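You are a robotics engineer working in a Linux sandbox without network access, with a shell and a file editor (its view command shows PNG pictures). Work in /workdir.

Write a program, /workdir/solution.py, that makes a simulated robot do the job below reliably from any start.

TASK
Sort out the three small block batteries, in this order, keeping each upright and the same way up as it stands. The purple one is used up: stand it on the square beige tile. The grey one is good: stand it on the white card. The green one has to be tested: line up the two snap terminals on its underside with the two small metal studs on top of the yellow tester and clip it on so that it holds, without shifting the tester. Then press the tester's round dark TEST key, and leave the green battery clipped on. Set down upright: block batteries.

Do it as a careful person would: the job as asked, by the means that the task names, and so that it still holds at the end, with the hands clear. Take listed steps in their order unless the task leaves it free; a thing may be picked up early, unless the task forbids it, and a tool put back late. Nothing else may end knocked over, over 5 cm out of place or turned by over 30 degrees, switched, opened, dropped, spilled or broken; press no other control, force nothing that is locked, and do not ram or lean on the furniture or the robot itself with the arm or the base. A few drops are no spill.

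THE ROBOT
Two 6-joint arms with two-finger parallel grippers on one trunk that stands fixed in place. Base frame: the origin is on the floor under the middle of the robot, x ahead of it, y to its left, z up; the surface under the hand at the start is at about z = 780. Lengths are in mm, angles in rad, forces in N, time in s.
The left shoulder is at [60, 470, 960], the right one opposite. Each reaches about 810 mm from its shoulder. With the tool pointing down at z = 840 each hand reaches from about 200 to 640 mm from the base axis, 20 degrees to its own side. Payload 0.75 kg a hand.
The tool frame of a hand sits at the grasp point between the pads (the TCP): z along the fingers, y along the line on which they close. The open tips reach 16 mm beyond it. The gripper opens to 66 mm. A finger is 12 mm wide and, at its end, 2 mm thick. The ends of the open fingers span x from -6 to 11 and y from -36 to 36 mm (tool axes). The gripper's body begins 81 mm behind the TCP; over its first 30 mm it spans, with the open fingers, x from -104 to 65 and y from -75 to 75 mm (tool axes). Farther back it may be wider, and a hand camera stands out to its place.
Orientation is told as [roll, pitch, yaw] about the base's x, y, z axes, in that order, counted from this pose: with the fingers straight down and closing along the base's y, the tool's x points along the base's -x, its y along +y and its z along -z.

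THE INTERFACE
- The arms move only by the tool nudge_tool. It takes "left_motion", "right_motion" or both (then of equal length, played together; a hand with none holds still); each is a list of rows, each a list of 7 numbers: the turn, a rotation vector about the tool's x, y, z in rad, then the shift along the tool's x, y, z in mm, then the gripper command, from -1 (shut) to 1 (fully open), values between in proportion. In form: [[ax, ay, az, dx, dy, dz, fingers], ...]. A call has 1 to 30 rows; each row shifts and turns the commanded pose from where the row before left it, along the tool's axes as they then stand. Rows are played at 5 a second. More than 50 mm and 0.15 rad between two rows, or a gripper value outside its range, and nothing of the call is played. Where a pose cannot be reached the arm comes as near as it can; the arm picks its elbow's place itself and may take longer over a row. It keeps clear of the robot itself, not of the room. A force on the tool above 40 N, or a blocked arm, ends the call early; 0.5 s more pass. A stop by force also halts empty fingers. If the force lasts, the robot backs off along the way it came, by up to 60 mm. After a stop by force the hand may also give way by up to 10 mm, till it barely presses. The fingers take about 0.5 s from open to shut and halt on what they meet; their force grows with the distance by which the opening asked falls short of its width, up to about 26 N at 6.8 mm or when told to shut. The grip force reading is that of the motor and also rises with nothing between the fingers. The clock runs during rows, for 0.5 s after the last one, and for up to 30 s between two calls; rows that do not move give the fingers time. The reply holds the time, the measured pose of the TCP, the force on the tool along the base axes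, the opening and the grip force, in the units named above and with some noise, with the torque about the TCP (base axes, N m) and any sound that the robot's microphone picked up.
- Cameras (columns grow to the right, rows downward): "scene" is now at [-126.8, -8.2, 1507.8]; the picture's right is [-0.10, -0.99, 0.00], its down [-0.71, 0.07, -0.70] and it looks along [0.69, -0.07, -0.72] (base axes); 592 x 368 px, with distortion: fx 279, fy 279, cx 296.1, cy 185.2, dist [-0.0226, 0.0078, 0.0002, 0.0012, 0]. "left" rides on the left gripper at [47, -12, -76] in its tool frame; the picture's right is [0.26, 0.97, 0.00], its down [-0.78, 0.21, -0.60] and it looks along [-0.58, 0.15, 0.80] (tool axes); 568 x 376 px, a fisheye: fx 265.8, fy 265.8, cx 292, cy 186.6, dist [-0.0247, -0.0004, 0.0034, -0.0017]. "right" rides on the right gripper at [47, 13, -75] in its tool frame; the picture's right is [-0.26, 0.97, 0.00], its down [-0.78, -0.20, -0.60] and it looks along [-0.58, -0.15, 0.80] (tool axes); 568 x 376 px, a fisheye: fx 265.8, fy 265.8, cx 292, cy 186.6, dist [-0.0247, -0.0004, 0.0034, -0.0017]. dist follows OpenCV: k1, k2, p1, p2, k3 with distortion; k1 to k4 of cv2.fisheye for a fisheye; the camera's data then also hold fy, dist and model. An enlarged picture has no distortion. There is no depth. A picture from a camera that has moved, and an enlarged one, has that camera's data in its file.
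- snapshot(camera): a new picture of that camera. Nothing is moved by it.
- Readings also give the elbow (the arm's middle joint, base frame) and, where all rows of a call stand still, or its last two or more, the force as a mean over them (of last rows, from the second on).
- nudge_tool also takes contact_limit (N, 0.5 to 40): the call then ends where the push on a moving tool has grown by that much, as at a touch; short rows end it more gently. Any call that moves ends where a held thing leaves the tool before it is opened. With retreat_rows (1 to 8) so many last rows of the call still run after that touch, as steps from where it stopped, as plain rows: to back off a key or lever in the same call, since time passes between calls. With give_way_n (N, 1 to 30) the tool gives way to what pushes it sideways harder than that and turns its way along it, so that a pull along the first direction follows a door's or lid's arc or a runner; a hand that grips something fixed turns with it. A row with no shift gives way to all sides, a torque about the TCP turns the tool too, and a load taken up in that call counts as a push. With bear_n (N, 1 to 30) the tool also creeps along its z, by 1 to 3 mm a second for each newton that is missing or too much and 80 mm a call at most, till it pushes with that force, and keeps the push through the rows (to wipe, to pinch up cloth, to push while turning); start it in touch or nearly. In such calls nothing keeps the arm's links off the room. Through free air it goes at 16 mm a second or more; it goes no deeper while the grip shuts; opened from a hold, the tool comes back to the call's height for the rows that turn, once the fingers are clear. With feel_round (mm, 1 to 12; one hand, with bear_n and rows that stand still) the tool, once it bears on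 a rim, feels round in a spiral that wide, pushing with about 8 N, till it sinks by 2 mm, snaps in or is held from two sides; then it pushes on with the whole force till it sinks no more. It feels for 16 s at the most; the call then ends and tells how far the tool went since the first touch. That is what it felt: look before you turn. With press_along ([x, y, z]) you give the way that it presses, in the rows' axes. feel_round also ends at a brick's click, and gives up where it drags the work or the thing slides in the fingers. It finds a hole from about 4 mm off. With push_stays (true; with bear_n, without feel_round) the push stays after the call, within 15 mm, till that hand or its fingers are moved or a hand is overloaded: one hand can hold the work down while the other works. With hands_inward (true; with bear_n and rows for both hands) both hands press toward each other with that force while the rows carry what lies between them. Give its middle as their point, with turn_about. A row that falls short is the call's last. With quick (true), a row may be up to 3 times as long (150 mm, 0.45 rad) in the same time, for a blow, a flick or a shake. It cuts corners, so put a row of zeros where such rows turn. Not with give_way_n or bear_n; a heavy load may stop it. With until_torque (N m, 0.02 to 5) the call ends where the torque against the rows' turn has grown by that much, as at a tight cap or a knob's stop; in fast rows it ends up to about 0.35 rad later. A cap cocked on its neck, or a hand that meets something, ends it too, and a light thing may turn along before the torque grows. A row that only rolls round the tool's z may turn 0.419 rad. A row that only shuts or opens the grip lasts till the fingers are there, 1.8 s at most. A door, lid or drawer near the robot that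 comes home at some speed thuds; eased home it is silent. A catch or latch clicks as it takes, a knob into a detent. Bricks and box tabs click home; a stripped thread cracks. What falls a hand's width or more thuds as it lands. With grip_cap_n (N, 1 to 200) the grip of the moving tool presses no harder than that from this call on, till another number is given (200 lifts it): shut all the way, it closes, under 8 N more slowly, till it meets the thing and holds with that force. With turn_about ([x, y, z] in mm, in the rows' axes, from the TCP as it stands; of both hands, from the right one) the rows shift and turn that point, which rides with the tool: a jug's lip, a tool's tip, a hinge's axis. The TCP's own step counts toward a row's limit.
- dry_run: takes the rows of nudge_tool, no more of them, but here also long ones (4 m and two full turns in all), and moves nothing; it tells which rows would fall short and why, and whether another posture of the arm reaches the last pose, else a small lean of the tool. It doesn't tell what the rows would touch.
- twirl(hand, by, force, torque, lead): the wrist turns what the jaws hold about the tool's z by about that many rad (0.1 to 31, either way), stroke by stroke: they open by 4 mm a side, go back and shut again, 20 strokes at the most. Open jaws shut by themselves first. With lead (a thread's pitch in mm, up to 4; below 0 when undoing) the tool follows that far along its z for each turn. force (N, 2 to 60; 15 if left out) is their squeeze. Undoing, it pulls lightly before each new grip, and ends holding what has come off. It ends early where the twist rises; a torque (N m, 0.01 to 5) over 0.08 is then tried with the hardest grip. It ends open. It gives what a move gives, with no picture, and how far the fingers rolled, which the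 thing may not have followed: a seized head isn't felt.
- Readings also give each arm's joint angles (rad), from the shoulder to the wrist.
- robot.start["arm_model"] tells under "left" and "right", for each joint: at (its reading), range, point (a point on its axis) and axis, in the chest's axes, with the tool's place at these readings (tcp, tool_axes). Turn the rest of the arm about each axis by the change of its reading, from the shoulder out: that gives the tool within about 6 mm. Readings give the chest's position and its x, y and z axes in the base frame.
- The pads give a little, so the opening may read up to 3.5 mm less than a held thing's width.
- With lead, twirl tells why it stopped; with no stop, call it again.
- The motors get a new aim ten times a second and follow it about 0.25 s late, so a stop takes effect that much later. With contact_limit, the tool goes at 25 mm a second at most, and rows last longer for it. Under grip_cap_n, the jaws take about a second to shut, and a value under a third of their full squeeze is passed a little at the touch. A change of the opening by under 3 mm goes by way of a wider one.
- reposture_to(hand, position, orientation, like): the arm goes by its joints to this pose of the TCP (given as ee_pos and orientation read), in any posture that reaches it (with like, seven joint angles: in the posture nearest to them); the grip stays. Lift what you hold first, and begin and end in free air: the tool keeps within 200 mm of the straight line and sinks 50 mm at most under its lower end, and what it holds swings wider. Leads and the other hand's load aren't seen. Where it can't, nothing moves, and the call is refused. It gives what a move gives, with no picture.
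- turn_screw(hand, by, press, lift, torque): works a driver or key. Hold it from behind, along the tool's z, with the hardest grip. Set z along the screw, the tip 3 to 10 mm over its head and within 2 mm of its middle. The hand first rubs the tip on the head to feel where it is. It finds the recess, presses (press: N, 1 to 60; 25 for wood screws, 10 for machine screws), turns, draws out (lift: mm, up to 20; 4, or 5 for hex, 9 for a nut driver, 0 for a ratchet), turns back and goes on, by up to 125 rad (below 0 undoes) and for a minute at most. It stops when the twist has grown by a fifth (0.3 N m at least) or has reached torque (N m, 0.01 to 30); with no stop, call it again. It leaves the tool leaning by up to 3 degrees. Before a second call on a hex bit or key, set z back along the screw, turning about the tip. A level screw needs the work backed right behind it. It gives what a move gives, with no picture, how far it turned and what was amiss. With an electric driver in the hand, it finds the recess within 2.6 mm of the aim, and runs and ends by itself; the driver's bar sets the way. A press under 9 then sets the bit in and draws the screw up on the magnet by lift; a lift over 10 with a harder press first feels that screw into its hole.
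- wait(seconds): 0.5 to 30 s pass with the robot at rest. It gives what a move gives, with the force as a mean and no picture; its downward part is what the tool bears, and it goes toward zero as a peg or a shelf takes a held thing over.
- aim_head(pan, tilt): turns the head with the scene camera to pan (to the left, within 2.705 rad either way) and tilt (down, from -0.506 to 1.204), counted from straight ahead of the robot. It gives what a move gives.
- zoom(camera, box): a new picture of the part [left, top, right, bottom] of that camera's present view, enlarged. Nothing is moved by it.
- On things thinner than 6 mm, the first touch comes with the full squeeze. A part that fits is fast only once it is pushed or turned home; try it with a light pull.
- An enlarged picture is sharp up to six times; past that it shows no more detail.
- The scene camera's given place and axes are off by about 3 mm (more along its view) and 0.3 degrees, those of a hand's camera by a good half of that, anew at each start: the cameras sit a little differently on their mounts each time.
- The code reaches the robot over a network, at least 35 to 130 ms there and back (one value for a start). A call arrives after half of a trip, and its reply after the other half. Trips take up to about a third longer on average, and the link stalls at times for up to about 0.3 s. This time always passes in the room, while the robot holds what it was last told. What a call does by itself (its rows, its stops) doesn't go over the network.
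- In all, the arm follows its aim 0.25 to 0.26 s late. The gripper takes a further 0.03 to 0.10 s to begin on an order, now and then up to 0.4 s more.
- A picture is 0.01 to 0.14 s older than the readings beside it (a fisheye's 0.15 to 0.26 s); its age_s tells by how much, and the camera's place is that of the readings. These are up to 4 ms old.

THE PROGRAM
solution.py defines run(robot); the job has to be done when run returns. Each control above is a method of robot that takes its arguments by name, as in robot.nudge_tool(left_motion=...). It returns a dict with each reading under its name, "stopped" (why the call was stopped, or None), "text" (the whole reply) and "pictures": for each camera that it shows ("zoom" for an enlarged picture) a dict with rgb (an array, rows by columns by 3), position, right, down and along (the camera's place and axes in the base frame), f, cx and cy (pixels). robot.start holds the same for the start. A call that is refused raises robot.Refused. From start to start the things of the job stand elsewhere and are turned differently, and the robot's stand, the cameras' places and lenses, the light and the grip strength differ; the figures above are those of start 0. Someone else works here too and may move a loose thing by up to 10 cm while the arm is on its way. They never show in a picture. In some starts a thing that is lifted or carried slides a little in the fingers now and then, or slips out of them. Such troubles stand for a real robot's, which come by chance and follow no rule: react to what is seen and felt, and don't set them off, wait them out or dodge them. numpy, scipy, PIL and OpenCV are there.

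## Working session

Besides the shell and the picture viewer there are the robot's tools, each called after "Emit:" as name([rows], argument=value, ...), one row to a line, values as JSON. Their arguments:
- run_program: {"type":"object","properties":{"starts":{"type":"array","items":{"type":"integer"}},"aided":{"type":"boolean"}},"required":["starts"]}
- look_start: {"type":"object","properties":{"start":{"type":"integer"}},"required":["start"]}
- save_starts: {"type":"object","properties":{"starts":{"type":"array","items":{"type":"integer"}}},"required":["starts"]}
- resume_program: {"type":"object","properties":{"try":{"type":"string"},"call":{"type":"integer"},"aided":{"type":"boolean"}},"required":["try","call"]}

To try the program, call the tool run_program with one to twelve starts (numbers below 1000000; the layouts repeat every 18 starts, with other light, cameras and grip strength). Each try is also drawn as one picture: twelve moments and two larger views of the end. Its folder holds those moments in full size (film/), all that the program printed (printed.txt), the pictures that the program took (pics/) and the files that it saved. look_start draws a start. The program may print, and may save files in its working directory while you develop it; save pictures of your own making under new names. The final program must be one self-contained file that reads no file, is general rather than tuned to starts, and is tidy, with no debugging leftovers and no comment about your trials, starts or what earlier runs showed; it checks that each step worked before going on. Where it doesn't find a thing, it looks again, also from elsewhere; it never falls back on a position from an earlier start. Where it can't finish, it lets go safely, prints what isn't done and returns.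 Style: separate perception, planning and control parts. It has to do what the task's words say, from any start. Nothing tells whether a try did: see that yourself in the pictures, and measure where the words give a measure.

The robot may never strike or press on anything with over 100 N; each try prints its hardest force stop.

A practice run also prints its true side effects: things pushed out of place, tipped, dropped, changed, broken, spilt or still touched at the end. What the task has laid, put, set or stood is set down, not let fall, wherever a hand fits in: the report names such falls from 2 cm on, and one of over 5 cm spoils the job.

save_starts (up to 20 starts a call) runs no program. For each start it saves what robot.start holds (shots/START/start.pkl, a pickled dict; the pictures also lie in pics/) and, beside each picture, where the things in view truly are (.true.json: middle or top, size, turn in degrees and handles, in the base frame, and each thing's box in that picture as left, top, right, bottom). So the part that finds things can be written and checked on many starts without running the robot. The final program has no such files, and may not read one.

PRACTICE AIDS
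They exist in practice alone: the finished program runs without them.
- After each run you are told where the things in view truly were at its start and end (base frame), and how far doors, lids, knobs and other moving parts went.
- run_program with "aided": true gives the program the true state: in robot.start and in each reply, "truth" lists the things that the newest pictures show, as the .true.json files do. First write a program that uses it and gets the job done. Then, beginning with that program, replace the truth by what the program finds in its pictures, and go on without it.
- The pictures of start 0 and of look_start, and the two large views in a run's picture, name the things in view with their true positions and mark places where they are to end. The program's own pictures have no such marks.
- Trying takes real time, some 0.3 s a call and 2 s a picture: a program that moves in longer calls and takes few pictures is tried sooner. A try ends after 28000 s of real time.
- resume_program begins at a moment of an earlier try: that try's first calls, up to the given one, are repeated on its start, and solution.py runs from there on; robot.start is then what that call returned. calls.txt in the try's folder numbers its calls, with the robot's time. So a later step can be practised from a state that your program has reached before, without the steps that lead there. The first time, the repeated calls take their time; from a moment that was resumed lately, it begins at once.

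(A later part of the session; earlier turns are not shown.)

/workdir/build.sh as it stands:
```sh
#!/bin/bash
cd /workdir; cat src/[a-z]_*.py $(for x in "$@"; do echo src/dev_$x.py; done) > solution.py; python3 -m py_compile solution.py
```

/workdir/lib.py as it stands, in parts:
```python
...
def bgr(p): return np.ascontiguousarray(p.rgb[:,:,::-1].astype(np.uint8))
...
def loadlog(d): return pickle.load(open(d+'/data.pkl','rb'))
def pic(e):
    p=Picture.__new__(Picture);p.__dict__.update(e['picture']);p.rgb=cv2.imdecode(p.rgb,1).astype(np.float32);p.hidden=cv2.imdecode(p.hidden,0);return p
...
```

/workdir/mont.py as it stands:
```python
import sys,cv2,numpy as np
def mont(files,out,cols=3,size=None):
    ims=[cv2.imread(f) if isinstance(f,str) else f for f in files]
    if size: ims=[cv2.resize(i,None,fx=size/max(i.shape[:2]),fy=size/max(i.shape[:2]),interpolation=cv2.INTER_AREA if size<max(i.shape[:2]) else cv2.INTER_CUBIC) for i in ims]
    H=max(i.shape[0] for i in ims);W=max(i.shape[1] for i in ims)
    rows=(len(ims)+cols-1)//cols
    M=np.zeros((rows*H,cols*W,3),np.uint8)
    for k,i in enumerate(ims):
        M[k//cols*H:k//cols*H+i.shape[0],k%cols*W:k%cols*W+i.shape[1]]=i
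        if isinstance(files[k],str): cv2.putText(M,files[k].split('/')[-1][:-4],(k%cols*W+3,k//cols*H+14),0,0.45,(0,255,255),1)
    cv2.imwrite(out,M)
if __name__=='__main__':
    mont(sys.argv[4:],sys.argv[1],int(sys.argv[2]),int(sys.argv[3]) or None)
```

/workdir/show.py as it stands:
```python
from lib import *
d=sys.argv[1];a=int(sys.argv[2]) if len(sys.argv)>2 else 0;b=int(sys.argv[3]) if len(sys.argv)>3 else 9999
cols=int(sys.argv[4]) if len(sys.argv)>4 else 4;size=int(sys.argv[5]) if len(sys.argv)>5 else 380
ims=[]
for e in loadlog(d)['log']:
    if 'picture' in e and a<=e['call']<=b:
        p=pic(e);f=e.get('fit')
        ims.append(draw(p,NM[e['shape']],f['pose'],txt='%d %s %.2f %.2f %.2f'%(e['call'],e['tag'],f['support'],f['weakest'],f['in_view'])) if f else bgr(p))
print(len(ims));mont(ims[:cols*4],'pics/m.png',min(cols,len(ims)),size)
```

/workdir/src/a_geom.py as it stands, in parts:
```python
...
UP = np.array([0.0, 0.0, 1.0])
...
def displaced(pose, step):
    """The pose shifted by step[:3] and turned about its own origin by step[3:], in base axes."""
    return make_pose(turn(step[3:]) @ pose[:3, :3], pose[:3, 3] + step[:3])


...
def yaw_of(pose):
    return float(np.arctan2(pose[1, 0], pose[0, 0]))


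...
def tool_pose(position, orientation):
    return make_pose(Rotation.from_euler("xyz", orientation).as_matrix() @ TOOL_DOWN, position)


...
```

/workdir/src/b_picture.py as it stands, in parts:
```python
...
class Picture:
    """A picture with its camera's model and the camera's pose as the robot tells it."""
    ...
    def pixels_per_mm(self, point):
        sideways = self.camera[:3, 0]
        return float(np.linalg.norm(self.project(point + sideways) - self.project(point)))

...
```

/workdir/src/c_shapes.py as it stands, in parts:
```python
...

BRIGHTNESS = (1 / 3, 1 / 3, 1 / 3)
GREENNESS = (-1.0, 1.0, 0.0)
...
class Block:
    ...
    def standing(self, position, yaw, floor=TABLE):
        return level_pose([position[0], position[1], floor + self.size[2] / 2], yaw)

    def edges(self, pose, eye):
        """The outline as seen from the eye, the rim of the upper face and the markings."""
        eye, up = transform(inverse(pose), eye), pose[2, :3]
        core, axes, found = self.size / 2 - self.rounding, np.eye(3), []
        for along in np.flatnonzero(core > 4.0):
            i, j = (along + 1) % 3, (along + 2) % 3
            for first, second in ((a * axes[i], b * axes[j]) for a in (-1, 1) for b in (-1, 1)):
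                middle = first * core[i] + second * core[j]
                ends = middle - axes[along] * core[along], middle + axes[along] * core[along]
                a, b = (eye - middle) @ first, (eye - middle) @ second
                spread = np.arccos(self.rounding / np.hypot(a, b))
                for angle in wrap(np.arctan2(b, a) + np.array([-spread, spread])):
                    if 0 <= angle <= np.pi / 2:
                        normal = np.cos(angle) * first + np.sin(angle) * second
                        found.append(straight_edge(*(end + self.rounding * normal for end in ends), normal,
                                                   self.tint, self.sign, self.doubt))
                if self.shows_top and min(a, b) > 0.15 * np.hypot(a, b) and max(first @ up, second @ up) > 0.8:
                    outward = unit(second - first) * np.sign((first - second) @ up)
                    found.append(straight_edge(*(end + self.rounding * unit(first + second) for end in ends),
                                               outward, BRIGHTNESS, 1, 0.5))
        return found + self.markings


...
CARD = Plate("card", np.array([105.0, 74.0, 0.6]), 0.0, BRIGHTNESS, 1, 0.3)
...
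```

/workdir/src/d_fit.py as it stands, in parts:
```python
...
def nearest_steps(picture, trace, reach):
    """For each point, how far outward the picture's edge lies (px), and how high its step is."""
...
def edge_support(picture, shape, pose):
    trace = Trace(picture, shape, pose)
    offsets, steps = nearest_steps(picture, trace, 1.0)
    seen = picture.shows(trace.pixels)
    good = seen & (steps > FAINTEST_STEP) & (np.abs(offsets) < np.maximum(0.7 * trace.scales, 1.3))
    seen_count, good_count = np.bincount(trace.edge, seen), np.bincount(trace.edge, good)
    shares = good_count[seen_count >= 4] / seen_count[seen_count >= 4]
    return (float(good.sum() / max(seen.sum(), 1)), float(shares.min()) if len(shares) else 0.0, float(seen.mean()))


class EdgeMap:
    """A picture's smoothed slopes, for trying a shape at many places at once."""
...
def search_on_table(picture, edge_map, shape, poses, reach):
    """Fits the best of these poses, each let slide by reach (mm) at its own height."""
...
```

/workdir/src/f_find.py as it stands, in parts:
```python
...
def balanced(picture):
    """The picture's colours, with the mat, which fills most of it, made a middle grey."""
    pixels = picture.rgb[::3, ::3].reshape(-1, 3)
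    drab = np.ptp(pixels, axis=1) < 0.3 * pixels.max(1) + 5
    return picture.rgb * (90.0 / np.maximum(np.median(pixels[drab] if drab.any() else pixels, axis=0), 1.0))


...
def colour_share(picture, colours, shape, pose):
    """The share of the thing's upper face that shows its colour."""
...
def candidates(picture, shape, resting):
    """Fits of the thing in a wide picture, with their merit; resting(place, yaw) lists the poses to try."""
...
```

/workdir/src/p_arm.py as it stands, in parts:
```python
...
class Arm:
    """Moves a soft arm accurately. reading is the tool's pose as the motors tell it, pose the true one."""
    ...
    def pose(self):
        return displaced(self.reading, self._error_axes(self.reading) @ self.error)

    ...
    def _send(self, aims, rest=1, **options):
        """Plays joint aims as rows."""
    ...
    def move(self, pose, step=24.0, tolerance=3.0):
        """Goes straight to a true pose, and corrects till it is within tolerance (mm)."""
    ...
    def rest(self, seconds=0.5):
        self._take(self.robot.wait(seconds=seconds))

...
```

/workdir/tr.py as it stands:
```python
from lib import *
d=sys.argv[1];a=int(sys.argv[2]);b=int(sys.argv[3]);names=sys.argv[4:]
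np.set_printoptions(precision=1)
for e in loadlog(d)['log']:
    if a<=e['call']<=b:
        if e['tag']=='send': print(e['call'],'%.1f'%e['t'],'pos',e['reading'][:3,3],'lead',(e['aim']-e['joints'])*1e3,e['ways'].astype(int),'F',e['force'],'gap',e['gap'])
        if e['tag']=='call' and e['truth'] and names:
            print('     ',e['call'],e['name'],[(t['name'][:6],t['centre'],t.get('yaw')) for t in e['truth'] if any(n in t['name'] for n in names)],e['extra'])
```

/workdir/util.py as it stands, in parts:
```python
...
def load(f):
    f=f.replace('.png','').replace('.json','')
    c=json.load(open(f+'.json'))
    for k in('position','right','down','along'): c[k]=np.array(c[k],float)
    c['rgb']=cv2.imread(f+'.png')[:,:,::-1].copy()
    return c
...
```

```bash
cd /workdir && python3 show.py runs/009_start1 112 240 5 300; cp pics/m.png pics/m1.png; python3 show.py runs/009_start2 112 175 5 300; python3 tr.py runs/009_start2 136 175 green | cut -c1-170; ls runs/009_start3/pics | head -40
```

```text
15
8
      136 nudge_tool [('green ', [304.0, 15.0, 850.0], -172.0)] []
136 125.5 pos [300.4  20.7 863. ] lead [ 2.6  7.2 10.8  5.3 -4.9  2.6] [ 1  1  1  1 -1  1] F [-1.1 -3.1  3.2] gap 15.7
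      137 wait [('green ', [304.0, 15.0, 849.0], -172.0)] []
      138 snapshot [('green ', [304.0, 15.0, 849.0], -172.0)] []
      139 zoom [('green ', [304.0, 15.0, 849.0], -172.0)] []
      140 nudge_tool [('green ', [304.0, 15.0, 849.0], -172.0)] []
140 127.8 pos [300.2  20.7 862.3] lead [ 2.5  4.5 13.7  4.7 -7.9  3.7] [ 1  1  1  1 -1  1] F [-2.8 -3.8  2.3] gap 15.7
      141 nudge_tool [('green ', [304.0, 15.0, 848.0], -172.0)] []
141 128.8 pos [300.5  20.4 861.2] lead [  2.1   4.9  15.    3.9 -10.3   2.4] [ 1  1  1 -1 -1  1] F [1.8 1.5 4.3] gap 15.7
      142 nudge_tool [('green ', [303.0, 15.0, 844.0], -171.0)] []
142 129.8 pos [299.5  20.7 857.4] lead [ 2.1  7.3  6.4  4.9 -1.2  2.1] [ 1  1  1  1 -1 -1] F [-3.4 -7.7  2.5] gap 15.7
      143 nudge_tool [('green ', [303.0, 14.0, 843.0], -171.0)] []
143 130.7 pos [299.1  20.1 856.2] lead [ 1.8  8.8 -8.7 -0.8  5.   7.7] [ 1  1 -1 -1  1  1] F [ -9.9 -18.6  -0.2] gap 15.7
      144 nudge_tool [('green ', [304.0, 15.0, 842.0], -171.0)] []
144 131.7 pos [300.6  21.5 855. ] lead [-0.2  4.1  1.8  6.4 -8.1 -4.9] [ 1  1 -1 -1 -1 -1] F [ -8.5 -19.8   0.5] gap 15.7
      145 nudge_tool [('green ', [305.0, 15.0, 839.0], -171.0)] []
145 132.7 pos [301.4  20.6 852.5] lead [ -0.6 -35.1  16.1   1.   -9.6   0.5] [-1 -1  1  1 -1 -1] F [ 6.9 15.  -3. ] gap 15.7
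      146 nudge_tool [('green ', [303.0, 14.0, 834.0], -171.0)] []
146 133.7 pos [299.   19.7 847.9] lead [  1.5 -34.6   5.7   2.7  -2.3  -0.2] [ 1 -1  1 -1 -1  1] F [ 9.8 19.5 -4. ] gap 15.7
      147 nudge_tool [('green ', [303.0, 14.0, 836.0], -171.0)] []
147 134.7 pos [299.6  20.1 849.2] lead [ -3.5   6.7 -11.1   3.3   5.9  -7.7] [-1  1 -1  1  1 -1] F [-11.  -20.9  -0.9] gap 15.7
      148 nudge_tool [('green ', [306.0, 17.0, 835.0], -171.0)] []
148 135.7 pos [302.4  22.3 848.9] lead [-2.7  4.3  1.2  2.4 -3.8 -2.6] [-1  1 -1 -1 -1 -1] F [-11.6 -22.7  -0.7] gap 15.7
      149 nudge_tool [('green ', [306.0, 17.0, 829.0], -171.0)] []
149 137.1 pos [302.6  22.3 848.8] lead [-2.7  4.3  0.9  3.2 -2.9 -2.8] [-1  1 -1 -1 -1 -1] F [-2.2 -4.1  2.4] gap 44.8
      150 nudge_tool [('green ', [306.0, 17.0, 829.0], -171.0)] []
150 138.7 pos [302.8  21.5 938.3] lead [ -1.5 -45.8  14.9   2.5 -12.8   0. ] [-1 -1 -1 -1  1  1] F [-0.2 -1.1 -9.2] gap 44.8
      151 nudge_tool [] []
151 144.7 pos [ 326.5 -593.5  994.7] lead [ 11.7  -5.6 -12.  -24.7  10.3  17.8] [-1  1 -1  1  1 -1] F [-10.8   5.7  -5.7] gap 44.8
      152 zoom [] []
      153 zoom [] []
      154 zoom [] []
      155 zoom [] []
      156 zoom [] []
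      157 zoom [] []
      158 zoom [] []
      159 nudge_tool [('green ', [306.0, 17.0, 829.0], -171.0)] []
159 152.7 pos [321.3  20.9 916.3] lead [  1.   13.1 -15.6   1.9  11.   -0.3] [ 1  1 -1 -1  1 -1] F [-12.9 -25.7  -3.7] gap 40.9
      160 nudge_tool [('green ', [306.0, 17.0, 829.0], -171.0)] []
160 154.1 pos [325.3  20.  870.5] lead [-2.8 16.8 -0.5  6.   4.1  1.7] [-1  1  1  1 -1 -1] F [ 6.  13.6 11.8] gap 40.9
      161 nudge_tool [('green ', [306.0, 17.0, 829.0], -171.0)] []
161 155.1 pos [325.2  20.1 870.4] lead [ 4.  20.4  3.7  6.6  3.6  7.2] [ 1  1  1  1 -1  1] F [10.8 17.8 15.6] gap 40.9
      162 nudge_tool [('green ', [306.0, 17.0, 829.0], -171.0)] []
162 156.1 pos [324.4  20.1 870.5] lead [ 4.9 24.1  7.9  4.8  1.   0.3] [ 1  1  1  1 -1 -1] F [ -6.9 -16.5   7.8] gap 40.6
      163 nudge_tool [('green ', [306.0, 17.0, 829.0], -171.0)] []
163 157.1 pos [324.3  20.2 870.4] lead [ 4.4 27.7 12.2  3.  -1.4  1.8] [ 1  1  1 -1 -1 -1] F [ -8.3 -15.4   9.7] gap 40.6
      164 wait [('green ', [306.0, 17.0, 829.0], -171.0)] []
      165 snapshot [('green ', [306.0, 17.0, 829.0], -171.0)] []
      166 zoom [('green ', [306.0, 17.0, 829.0], -171.0)] []
      167 nudge_tool [('green ', [295.0, 19.0, 830.0], -174.0)] []
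167 159.4 pos [302.9  20.9 869.6] lead [  4.  -22.3  17.5   5.1  -7.3   8.6] [ 1 -1  1 -1  1  1] F [10.5 18.4  1. ] gap 40.9
      168 nudge_tool [('green ', [295.0, 20.0, 830.0], -175.0)] []
168 160.4 pos [301.1  23.3 869. ] lead [  0.3 -35.8  21.8   7.6 -16.9  -2.1] [ 1 -1  1  1 -1  1] F [11.8 22.  -0.3] gap 40.9
      169 nudge_tool [('green ', [294.0, 20.0, 830.0], -174.0)] []
169 161.4 pos [304.7  22.5 871.6] lead [ -2.8 -40.5  18.2   2.8  -9.9  -5. ] [-1 -1  1 -1 -1 -1] F [13.2 26.9 -0.4] gap 40.9
      170 nudge_tool [('green ', [223.0, 19.0, 788.0], 152.0)] []
170 162.4 pos [302.9  22.3 875.3] lead [  1.8 -42.   10.8   3.1 -12.1   3.7] [ 1 -1 -1 -1  1  1] F [ 0.1 -1.2 -8.5] gap 40.9
      171 wait [('green ', [223.0, 19.0, 788.0], 152.0)] []
      172 snapshot [('green ', [223.0, 19.0, 788.0], 152.0)] []
      173 zoom [('green ', [223.0, 19.0, 788.0], 152.0)] []
      174 nudge_tool [('green ', [223.0, 19.0, 788.0], 152.0)] []
174 165.1 pos [303.1  24.3 878.8] lead [ -0.2 -35.5  10.3   4.8  -4.9   1.4] [ 1 -1 -1 -1  1  1] F [14.7 27.1 -1.9] gap 44.8
      175 nudge_tool [('green ', [223.0, 19.0, 788.0], 152.0)] []
175 166.7 pos [303.3  25.7 964.3] lead [-0.1 -3.  15.1  4.2 -6.6  3.4] [ 1  1 -1 -1  1  1] F [-13.8 -28.7  -8.1] gap 44.8
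000_left.json
000_left.png
000_right.json
000_right.png
000_scene.json
000_scene.png
005_scene.json
005_scene.png
006_zoom.json
006_zoom.png
007_zoom.json
007_zoom.png
008_zoom.json
008_zoom.png
009_zoom.json
009_zoom.png
010_zoom.json
010_zoom.png
011_zoom.json
011_zoom.png
012_zoom.json
012_zoom.png
013_zoom.json
013_zoom.png
014_zoom.json
014_zoom.png
015_zoom.json
015_zoom.png
016_zoom.json
016_zoom.png
021_left.json
021_left.png
022_zoom.json
022_zoom.png
025_left.json
025_left.png
026_zoom.json
026_zoom.png
031_left.json
031_left.png
```

View /workdir/pics/m1.png

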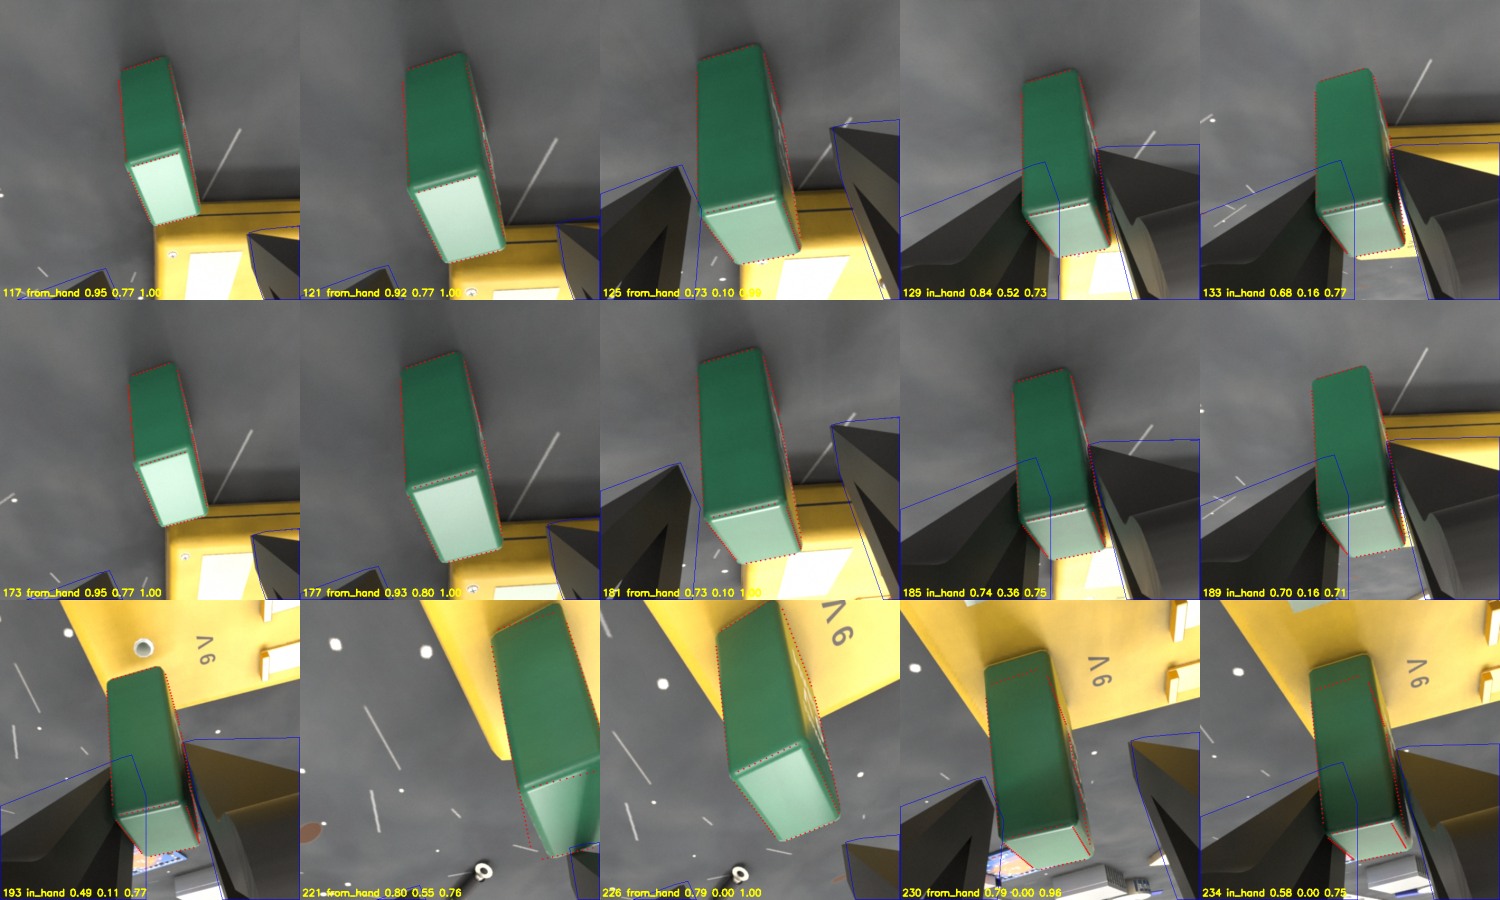

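View /workdir/pics/m.png

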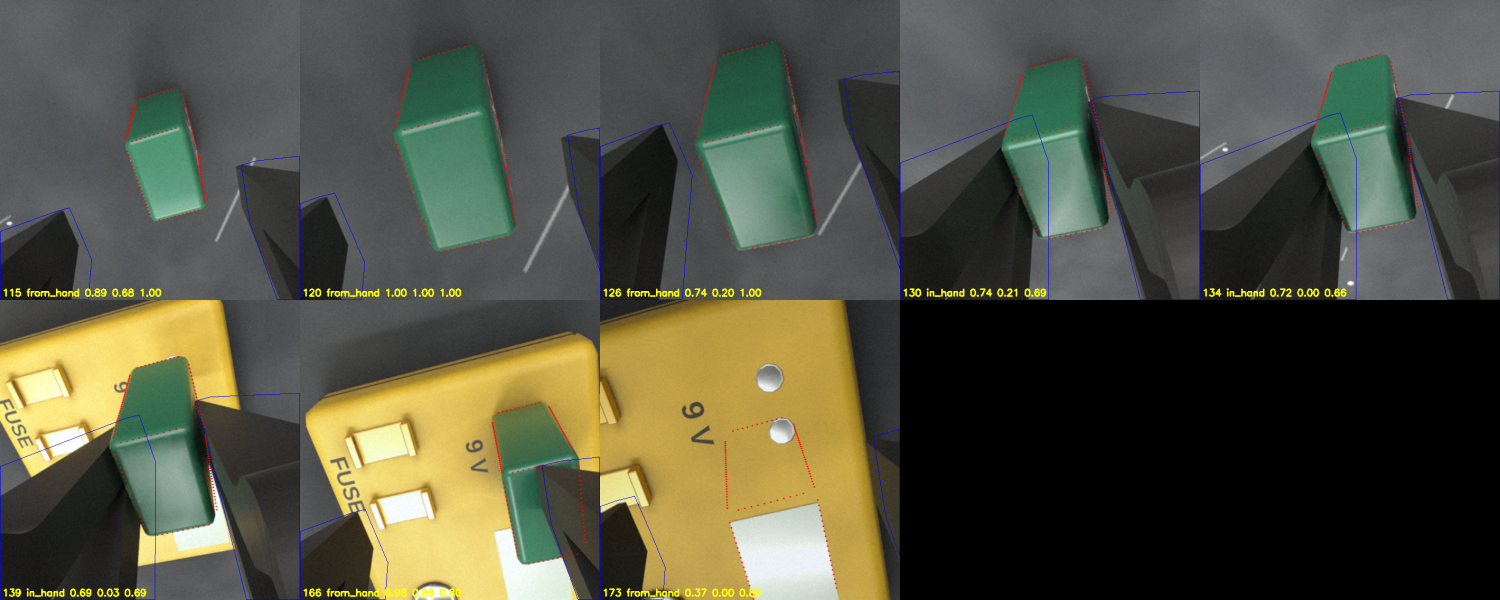

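```bash
cd /workdir && python3 mont.py pics/m.png 3 520 runs/009_start1/pics/{125,133,193}_zoom.png runs/009_start2/pics/{126,134,139}_zoom.png; python3 mont.py pics/m1.png 3 500 runs/009_start3/pics/{008,013,014,015,016,012}_zoom.png; cat runs/009_start3/pics/013_zoom.json | head -30; python3 - <<'E'
import json,glob
t=json.load(open(glob.glob('/workdir/shots/0/pics/*scene*.true.json')[0]))
print(str(t)[:900])
E
```

```text
{"position": [-133.1, -8.7, 1498.5], "right": [-0.118, -0.993, 0.0], "down": [-0.7903, 0.0939, -0.6055], "along": [0.6013, -0.0715, -0.7959], "f": 2263.0, "cx": -554.8, "cy": 23.3, "age_s": 0.026}{'time_s': 0.0, 'things': [{'name': 'purple block battery', 'centre': [443.0, 288.0, 803.0], 'size': [17.0, 26.0, 46.0], 'yaw': -97.0, 'tilt': 0, 'foot_top_z': [780.0, 826.0], 'box': [178, 210, 189, 224]}, {'name': 'ceramic tile', 'centre': [310.0, 207.0, 784.0], 'size': [100.0, 100.0, 8.0], 'yaw': 115.0, 'tilt': 0, 'foot_top_z': [780.0, 788.0], 'box': [184, 235, 229, 279]}, {'name': 'grey block battery', 'centre': [432.0, -216.0, 803.0], 'size': [17.0, 26.0, 46.0], 'yaw': -76.0, 'tilt': 0, 'foot_top_z': [780.0, 826.0], 'box': [336, 200, 346, 215]}, {'name': 'job card', 'centre': [356.0, -297.0, 780.0], 'size': [105.0, 74.0, 1.0], 'yaw': 100.0, 'tilt': 0, 'foot_top_z': [780.0, 781.0], 'box': [350, 216, 391, 243]}, {'name': 'fuse and battery tester', 'centre': [435.0, -1.0, 795.0], 'size': [90.0, 110.0, 30.0], 'yaw': 72.0, 'tilt': 0, 'foot_top_z': [780.0, 810.0], 'box': [257, 198, 292, 23[ WARN:0@0.025] global loadsave.cpp:275 findDecoder imread_('runs/009_start1/pics/193_zoom.png'): can't open/read file: check file path/integrity
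[ WARN:0@0.025] global loadsave.cpp:275 findDecoder imread_('runs/009_start2/pics/126_zoom.png'): can't open/read file: check file path/integrity
[ WARN:0@0.025] global loadsave.cpp:275 findDecoder imread_('runs/009_start2/pics/134_zoom.png'): can't open/read file: check file path/integrity
[ WARN:0@0.025] global loadsave.cpp:275 findDecoder imread_('runs/009_start2/pics/139_zoom.png'): can't open/read file: check file path/integrity
Traceback (most recent call last):
  File "/workdir/mont.py", line 13, in <module>
    mont(sys.argv[4:],sys.argv[1],int(sys.argv[2]),int(sys.argv[3]) or None)
    ~~~~^^^^^^^^^^^^^^^^^^^^^^^^^^^^^^^^^^^^^^^^^^^^^^^^^^^^^^^^^^^^^^^^^^^^
  File "/workdir/mont.py", line 4, in mont
    if size: ims=[cv2.resize(i,None,fx=size/max(i.shape[:2]),fy=size/max(i.shape[:2]),interpolation=cv2.INTER_AREA if size<max(i.shape[:2]) else cv2.INTER_CUBIC) for i in ims]
                                                ^^^^^^^
AttributeError: 'NoneType' object has no attribute 'shape'
```

View /workdir/pics/m.png

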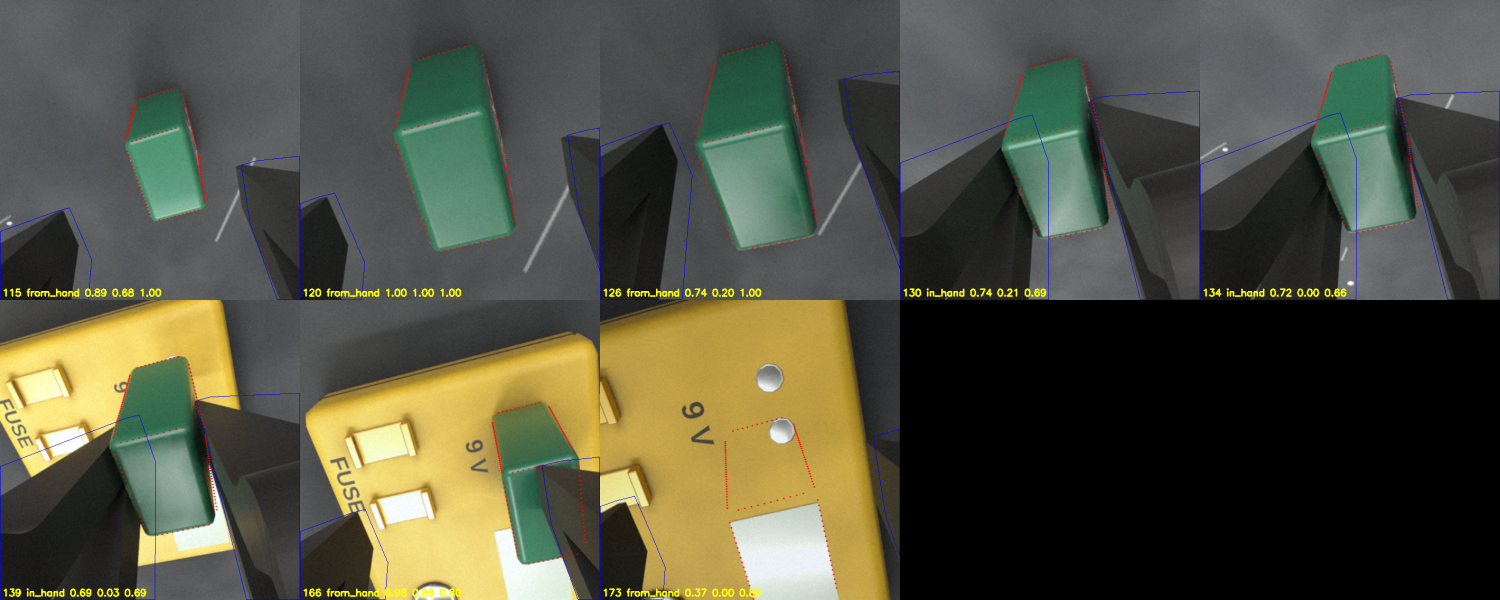

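View /workdir/pics/m1.png

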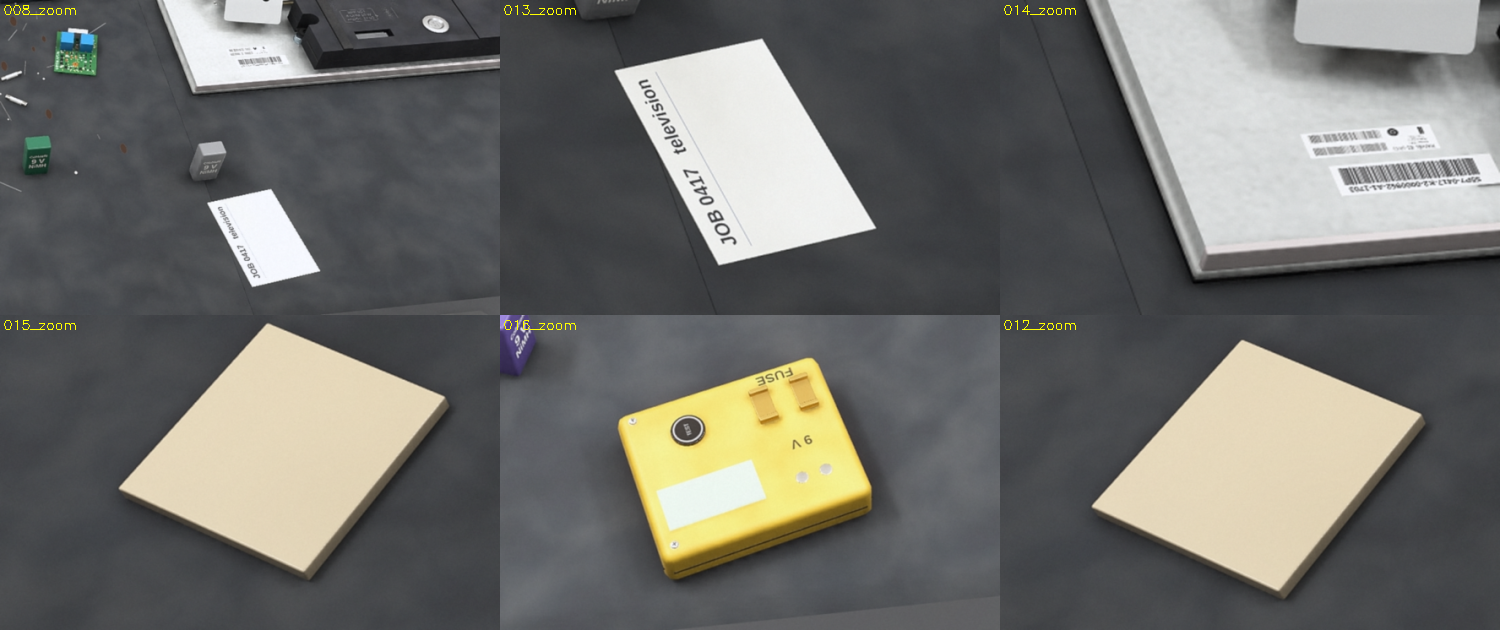

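```bash
cd /workdir && cat >> lib.py <<'E'
def fpic(f):
    d=json.load(open(f.replace('.png','.json')));d['rgb']=cv2.imread(f)[:,:,::-1];return Picture(d)
E
cat > t1.py <<'E'
from lib import *
P=fpic('runs/009_start3/pics/008_zoom.png')
c=sorted(candidates(P,CARD,lambda p,y:[CARD.standing(p,y)]),key=lambda t:-t[0])
for m,f in c: print(m,f.pose[:3,3],np.degrees(yaw_of(f.pose)))
Q=fpic('runs/009_start3/pics/013_zoom.png');pose=c[0][1].pose;shape=CARD
em=EdgeMap(Q,Q.pixels_per_mm(pose[:3,3]),.02*105)
spins = np.arange(-0.5 * shape.period, 0.5 * shape.period - 0.01, np.radians(7.5))
f=search_on_table(Q,em,shape,[displaced(pose, np.r_[0, 0, 0, UP * spin]) for spin in spins],15)
print(f.support,f.in_view,f.pose[:3,3],np.degrees(yaw_of(f.pose)),colour_share(Q,balanced(Q),shape,f.pose))
L=[e for d,cs in(('runs/009_start1',(125,133,193)),('runs/009_start2',(126,134,139))) for e in loadlog(d)['log'] if 'picture' in e and e['call'] in cs]
mont([bgr(pic(e)) for e in L],'pics/m.png',3,520)
E
python3 t1.py
```

```text
0.95 [ 299.93 -380.67  780.3 ] 7.399657053810984
0.7866666666666666 [ 569.34 -406.37  780.3 ] -0.4854505980056728
0.5 1.0 [ 299.68 -380.81  780.3 ] 7.3888446731308735 0.9795918367346939
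```

View /workdir/pics/m.png

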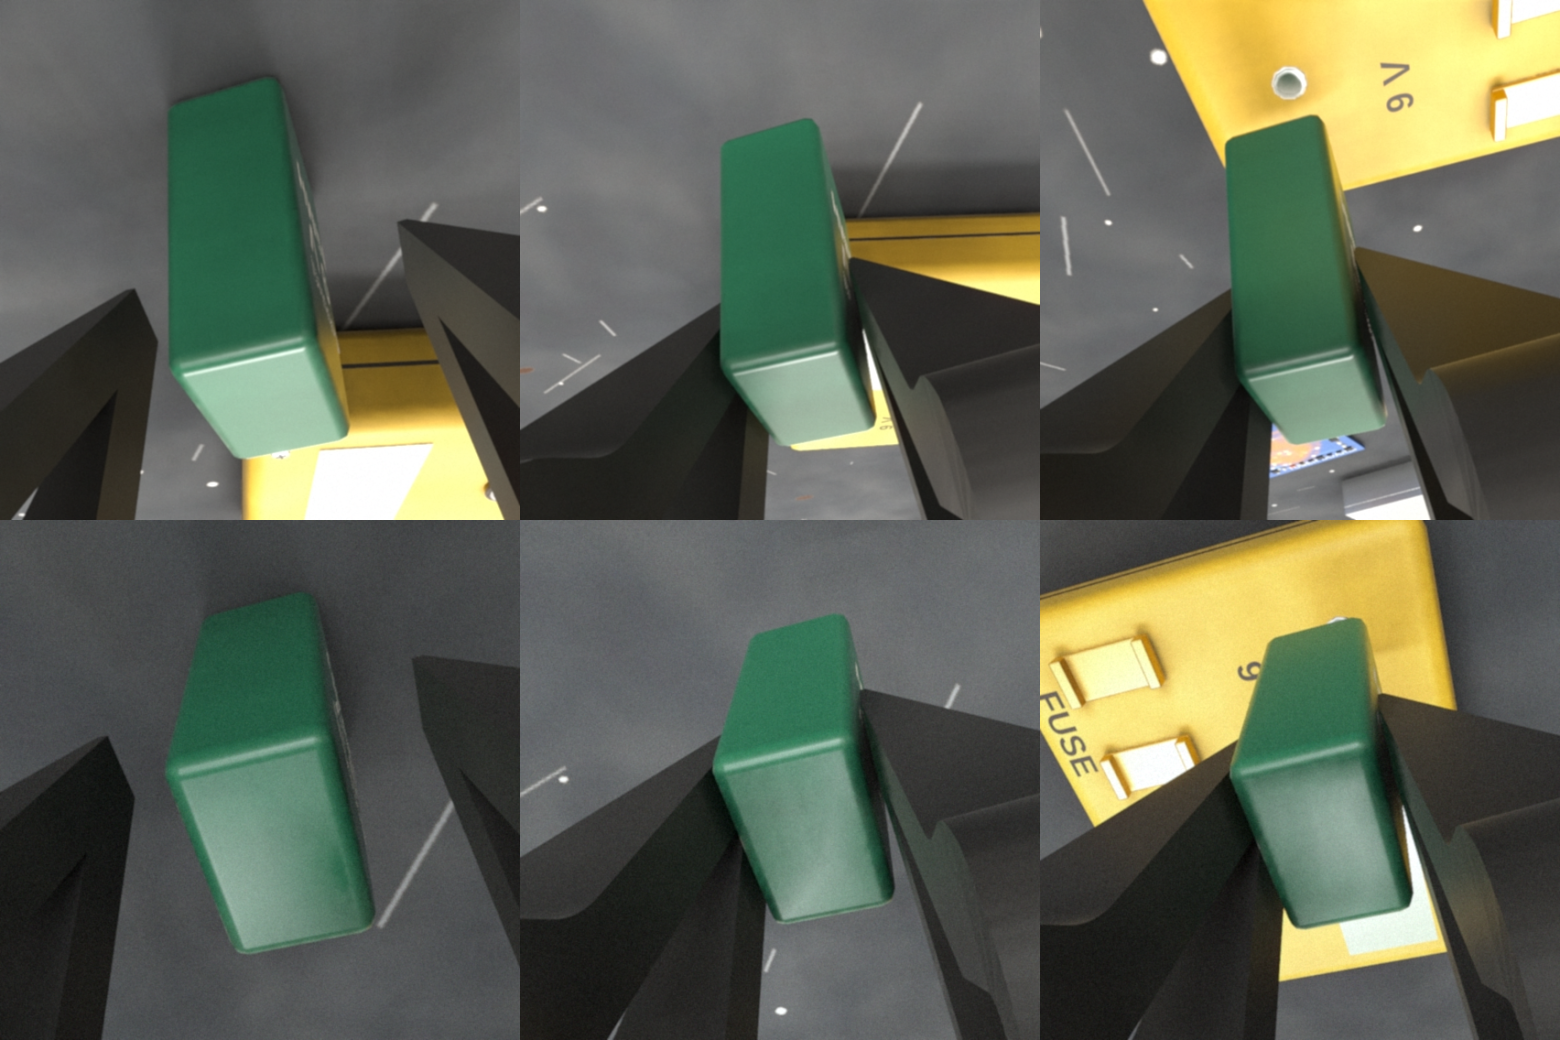

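```bash
cd /workdir && python3 - <<'E'
s=open('src/c_shapes.py').read()
s=s.replace("spread = np.arccos(self.rounding / np.hypot(a, b))","spread = np.arccos(self.rounding / np.hypot(a, b)) - GRAZING")
s=s.replace("BRIGHTNESS = (1 / 3","GRAZING = 0.2                   # a face seen more flatly than this only mirrors its surroundings\nBRIGHTNESS = (1 / 3")
open('src/c_shapes.py','w').write(s)
s=open('src/d_fit.py').read()
s=s.replace('''    offsets, steps = nearest_steps(picture, trace, 1.0)
''','''    tolerance = 0.3 + 0.012 * shape.size.max()
    offsets, steps = nearest_steps(picture, trace, 1.4 * tolerance)
''').replace("np.maximum(0.7 * trace.scales, 1.3)","np.maximum(tolerance * trace.scales, 1.3)")
open('src/d_fit.py','w').write(s)
E
cat > j1.py <<'E'
from lib import *
import matplotlib;matplotlib.use('Agg');import matplotlib.pyplot as plt
fig,ax=plt.subplots(2,3,figsize=(16,9))
for d in sys.argv[1:]:
  for side in('left','right'):
    S=[e for e in loadlog(d)['log'] if e['tag']=='send' and e['side']==side]
    lead=np.array([e['aim']-e['joints'] for e in S])*1e3;q=np.array([e['joints'] for e in S])*1e3
    for j in range(6):
        dq=np.diff(q[:,j]);l=lead[1:,j];m=np.abs(dq)<25
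        if m.sum()>5: ax.flat[j].plot(dq[m],l[m]-np.median(l[m&(dq>1)]),'.',ms=4)
for a in ax.flat: a.grid()
plt.tight_layout();plt.savefig('pics/m.png',dpi=80)
E
python3 j1.py runs/008_start0 runs/009_start{1,2,3}
```

```text
Traceback (most recent call last):
  File "/workdir/j1.py", line 2, in <module>
    import matplotlib;matplotlib.use('Agg');import matplotlib.pyplot as plt
    ^^^^^^^^^^^^^^^^^
ModuleNotFoundError: No module named 'matplotlib'
```

View /workdir/pics/m.png

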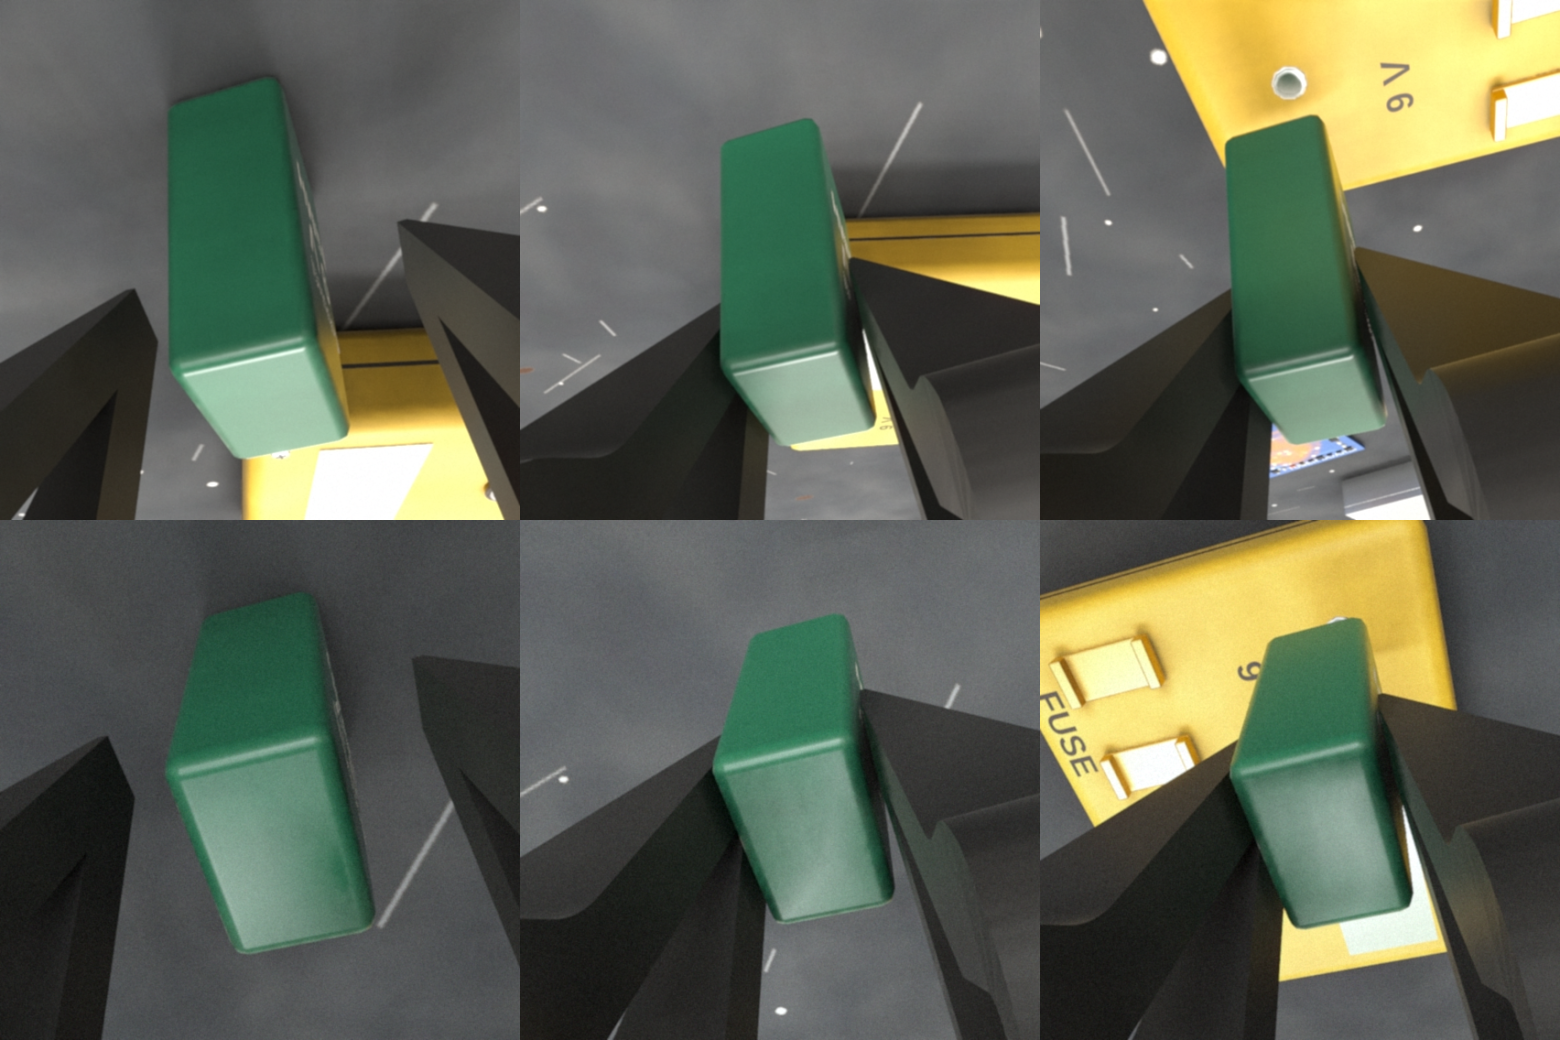

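```bash
cd /workdir && cat > src/dev_exp2.py <<'E'

def run(robot):
    a=Arm(robot,'right');a.move(tool_pose([330,20,900],[0,0,1.2]),tolerance=20)
    for j,st,n in((2,2.0,12),(1,4.0,15),(3,1.5,8),(0,1.5,8)):
        for sg in(1,-1,1):
            out=[];q0=a.joints.copy();a0=a.aim.copy()
            for k in range(n):
                e=np.zeros(6);e[j]=sg*st*1e-3;a._send([a.aim+e]);out.append((a.joints-q0)*1e3)
            a.rest(2);out.append((a.joints-q0)*1e3);out=np.array(out)
            print(j,sg,st,out[:,j],'others',np.abs(out).max(0))
    for k in range(6): a.rest();print(a.joints*1e3,a.reading[:3,3],a.reply['right_orientation'],a.reply['right_joint angles'],a.force)
E
./build.sh exp2 log
```

```text
(no output)
```

Emit:
run_program(starts=[2], aided=true)

```text
start 2: the program ran to its end; ended at 168 s after 148 calls; force stops 0; side effects: none; picture: runs/010_start2/film.png
truly, at the start (base frame, mm): purple block battery middle [419.0, 186.0, 803.0], turned 140.0 degrees; ceramic tile middle [273.0, 297.0, 784.0], turned 77.0 degrees; grey block battery middle [316.0, -255.0, 803.0], turned -66.0 degrees; job card middle [271.0, -361.0, 780.0], turned 148.0 degrees; fuse and battery tester middle [322.0, 49.0, 795.0], turned 8.0 degrees; test key middle [341.0, 74.0, 806.0], slid to -0.0 (shut 0.0, open 2.0); green block battery middle [410.0, -160.0, 803.0], turned -180.0 degrees; spare 2 A fuse middle [510.0, -155.0, 783.0], turned 144.0 degrees; spare 5 A fuse middle [550.0, -155.0, 783.0], turned -160.0 degrees; relay board middle [580.0, -240.0, 788.0], turned 166.0 degrees; sleeved earth link middle [551.0, 63.0, 783.0], turned -161.0 degrees; spare heat sink middle [530.0, 260.0, 791.0], turned -90.0 degrees; tuner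 board middle [570.0, 146.0, 786.0], turned -180.0 degrees; thermal paste tin middle [515.0, 345.0, 789.0], turned -180.0 degrees; brass wool pot middle [660.0, -50.0, 800.0], turned -180.0 degrees; solder reel middle [644.0, 40.0, 813.0], turned -180.0 degrees
truly, at the end (base frame, mm): purple block battery middle [419.0, 186.0, 803.0], turned 140.0 degrees; ceramic tile middle [273.0, 297.0, 784.0], turned 77.0 degrees; grey block battery middle [316.0, -255.0, 803.0], turned -66.0 degrees; job card middle [271.0, -361.0, 780.0], turned 148.0 degrees; fuse and battery tester middle [322.0, 49.0, 795.0], turned 8.0 degrees; test key middle [341.0, 74.0, 806.0], slid to -0.0 (shut 0.0, open 2.0); green block battery middle [410.0, -160.0, 803.0], turned -180.0 degrees; sleeved earth link middle [551.0, 63.0, 783.0], turned -161.0 degrees; spare 2 A fuse middle [510.0, -155.0, 783.0], turned 144.0 degrees; spare 5 A fuse middle [550.0, -155.0, 783.0], turned -160.0 degrees; tuner board middle [570.0, 146.0, 786.0], turned -180.0 degrees; spare heat sink middle [530.0, 260.0, 791.0], turned -90.0 degrees; solder reel middle [644.0, 40.0, 813.0], turned -180.0 degrees; brass wool pot middle [660.0, -50.0, 800.0], turned -180.0 degrees; relay board middle [580.0, -240.0, 788.0], turned 166.0 degrees; thermal paste tin middle [515.0, 345.0, 789.0], turned -180.0 degrees
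truly, parts that move: test key slides from 0 (shut) to 2 (open) mm: -0 at the start, -0 to -0 on the way, -0 at the end
2 1 2.0 [  0.2  -0.5 -25.1 -26.  -26.4 -22.5 -17.6 -14.1  -8.7  -7.7  -1.7   2.6   5.2] others [ 0.8 16.5 26.4  6.6 20.4  3.2]
2 -1 2.0 [ -3.1  -0.2 -14.   -9.4  -7.1  -8.6 -15.9 -25.6 -25.9 -27.3 -44.  -44.1 -45.1] others [ 0.6  5.1 45.1  3.4 20.6  1.2]
2 1 2.0 [-0.3 11.5 14.1 18.2 28.4 29.4 25.7 36.3 36.3 41.9 41.9 41.9 40.6] others [ 1.4  1.6 41.9  2.2 19.8  2.5]
1 1 4.0 [ 1.2  2.3  3.4  2.8  5.9 13.5 15.6 21.4 21.7 25.2 35.7 38.6 40.8 40.  51.4 53.2] others [ 1.6 53.2  8.   4.   9.3  1.9]
1 -1 4.0 [  0.5  -0.7   0.2   0.1  -0.7   0.1  -2.   -1.2  -0.   -1.9  -6.1  -6.2  -8.5 -14.8 -15.  -16.8] others [ 0.6 16.8  5.9  1.7  7.   0.6]
1 1 4.0 [-0.5 -1.2 -2.7 -1.7 -3.7 -4.  -3.8 -2.7 -2.8 -3.   0.1 -1.4 10.  10.  10.4 11.9] others [ 1.  11.9  6.3  3.7  8.4  1.9]
3 1 1.5 [-0.8  1.1  1.1  1.1  1.1  0.9  9.2  9.2  9.7] others [ 0.3  4.2 10.2  9.7  5.8  0.3]
3 -1 1.5 [-0.  -0.  -0.  -0.  -7.8 -8.1 -8.1 -8.1 -8.1] others [0.5 1.8 2.6 8.1 2.1 0.6]
3 1 1.5 [-0.   0.3  0.3  0.3  0.4  0.4  0.1  1.8  1.9] others [1.2 3.1 2.7 1.9 4.5 1.6]
0 1 1.5 [ 0.9  2.2  4.1  4.8  5.8  8.3  9.2 10.3 10.7] others [10.7  3.5  9.3  2.2  8.   4.7]
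0 -1 1.5 [ 0.2  0.2  0.2 -1.  -3.  -3.9 -5.7 -7.7 -8.3] others [8.3 1.  2.3 3.1 1.6 2. ]
0 1 1.5 [-0.1 -0.1  0.1  0.9  2.9  3.1  3.9  7.7  8.1] others [8.1 2.8 3.6 2.2 2.2 1.9]
[1081.5  908.7  823.9    9.8 1515.1 -136.2] [315.9  14.7 850.5] [0.024, 0.103, 1.217] [1.082, 0.908, 0.0, 0.826, 0.01, 1.515, -0.136] [-2.3 -6.  -1.7]
[1081.7  908.9  823.4    9.8 1515.3 -136. ] [315.8  14.8 850.5] [0.024, 0.103, 1.217] [1.082, 0.908, 0.0, 0.826, 0.01, 1.515, -0.136] [-2.6 -4.8  0.6]
[1081.9  908.7  823.9    9.7 1515.1 -136.8] [315.7  14.8 850.5] [0.024, 0.103, 1.218] [1.082, 0.908, 0.0, 0.826, 0.01, 1.515, -0.136] [-2.4 -5.2 -0.4]
[1082.   909.2  823.     9.7 1515.5 -136.7] [315.7  14.9 850.5] [0.024, 0.103, 1.218] [1.082, 0.908, 0.0, 0.826, 0.01, 1.515, -0.136] [-2.4 -4.5  0. ]
[1082.2  908.9  823.5    9.7 1515.3 -136.5] [315.6  14.9 850.5] [0.024, 0.103, 1.218] [1.082, 0.908, 0.0, 0.824, 0.01, 1.515, -0.136] [-1.7 -4.7 -0.2]
[1082.2  908.9  823.5    9.7 1515.3 -136.5] [315.6  14.9 850.5] [0.024, 0.103, 1.218] [1.082, 0.909, 0.0, 0.824, 0.01, 1.515, -0.136] [-3.2 -4.2  0. ]
```

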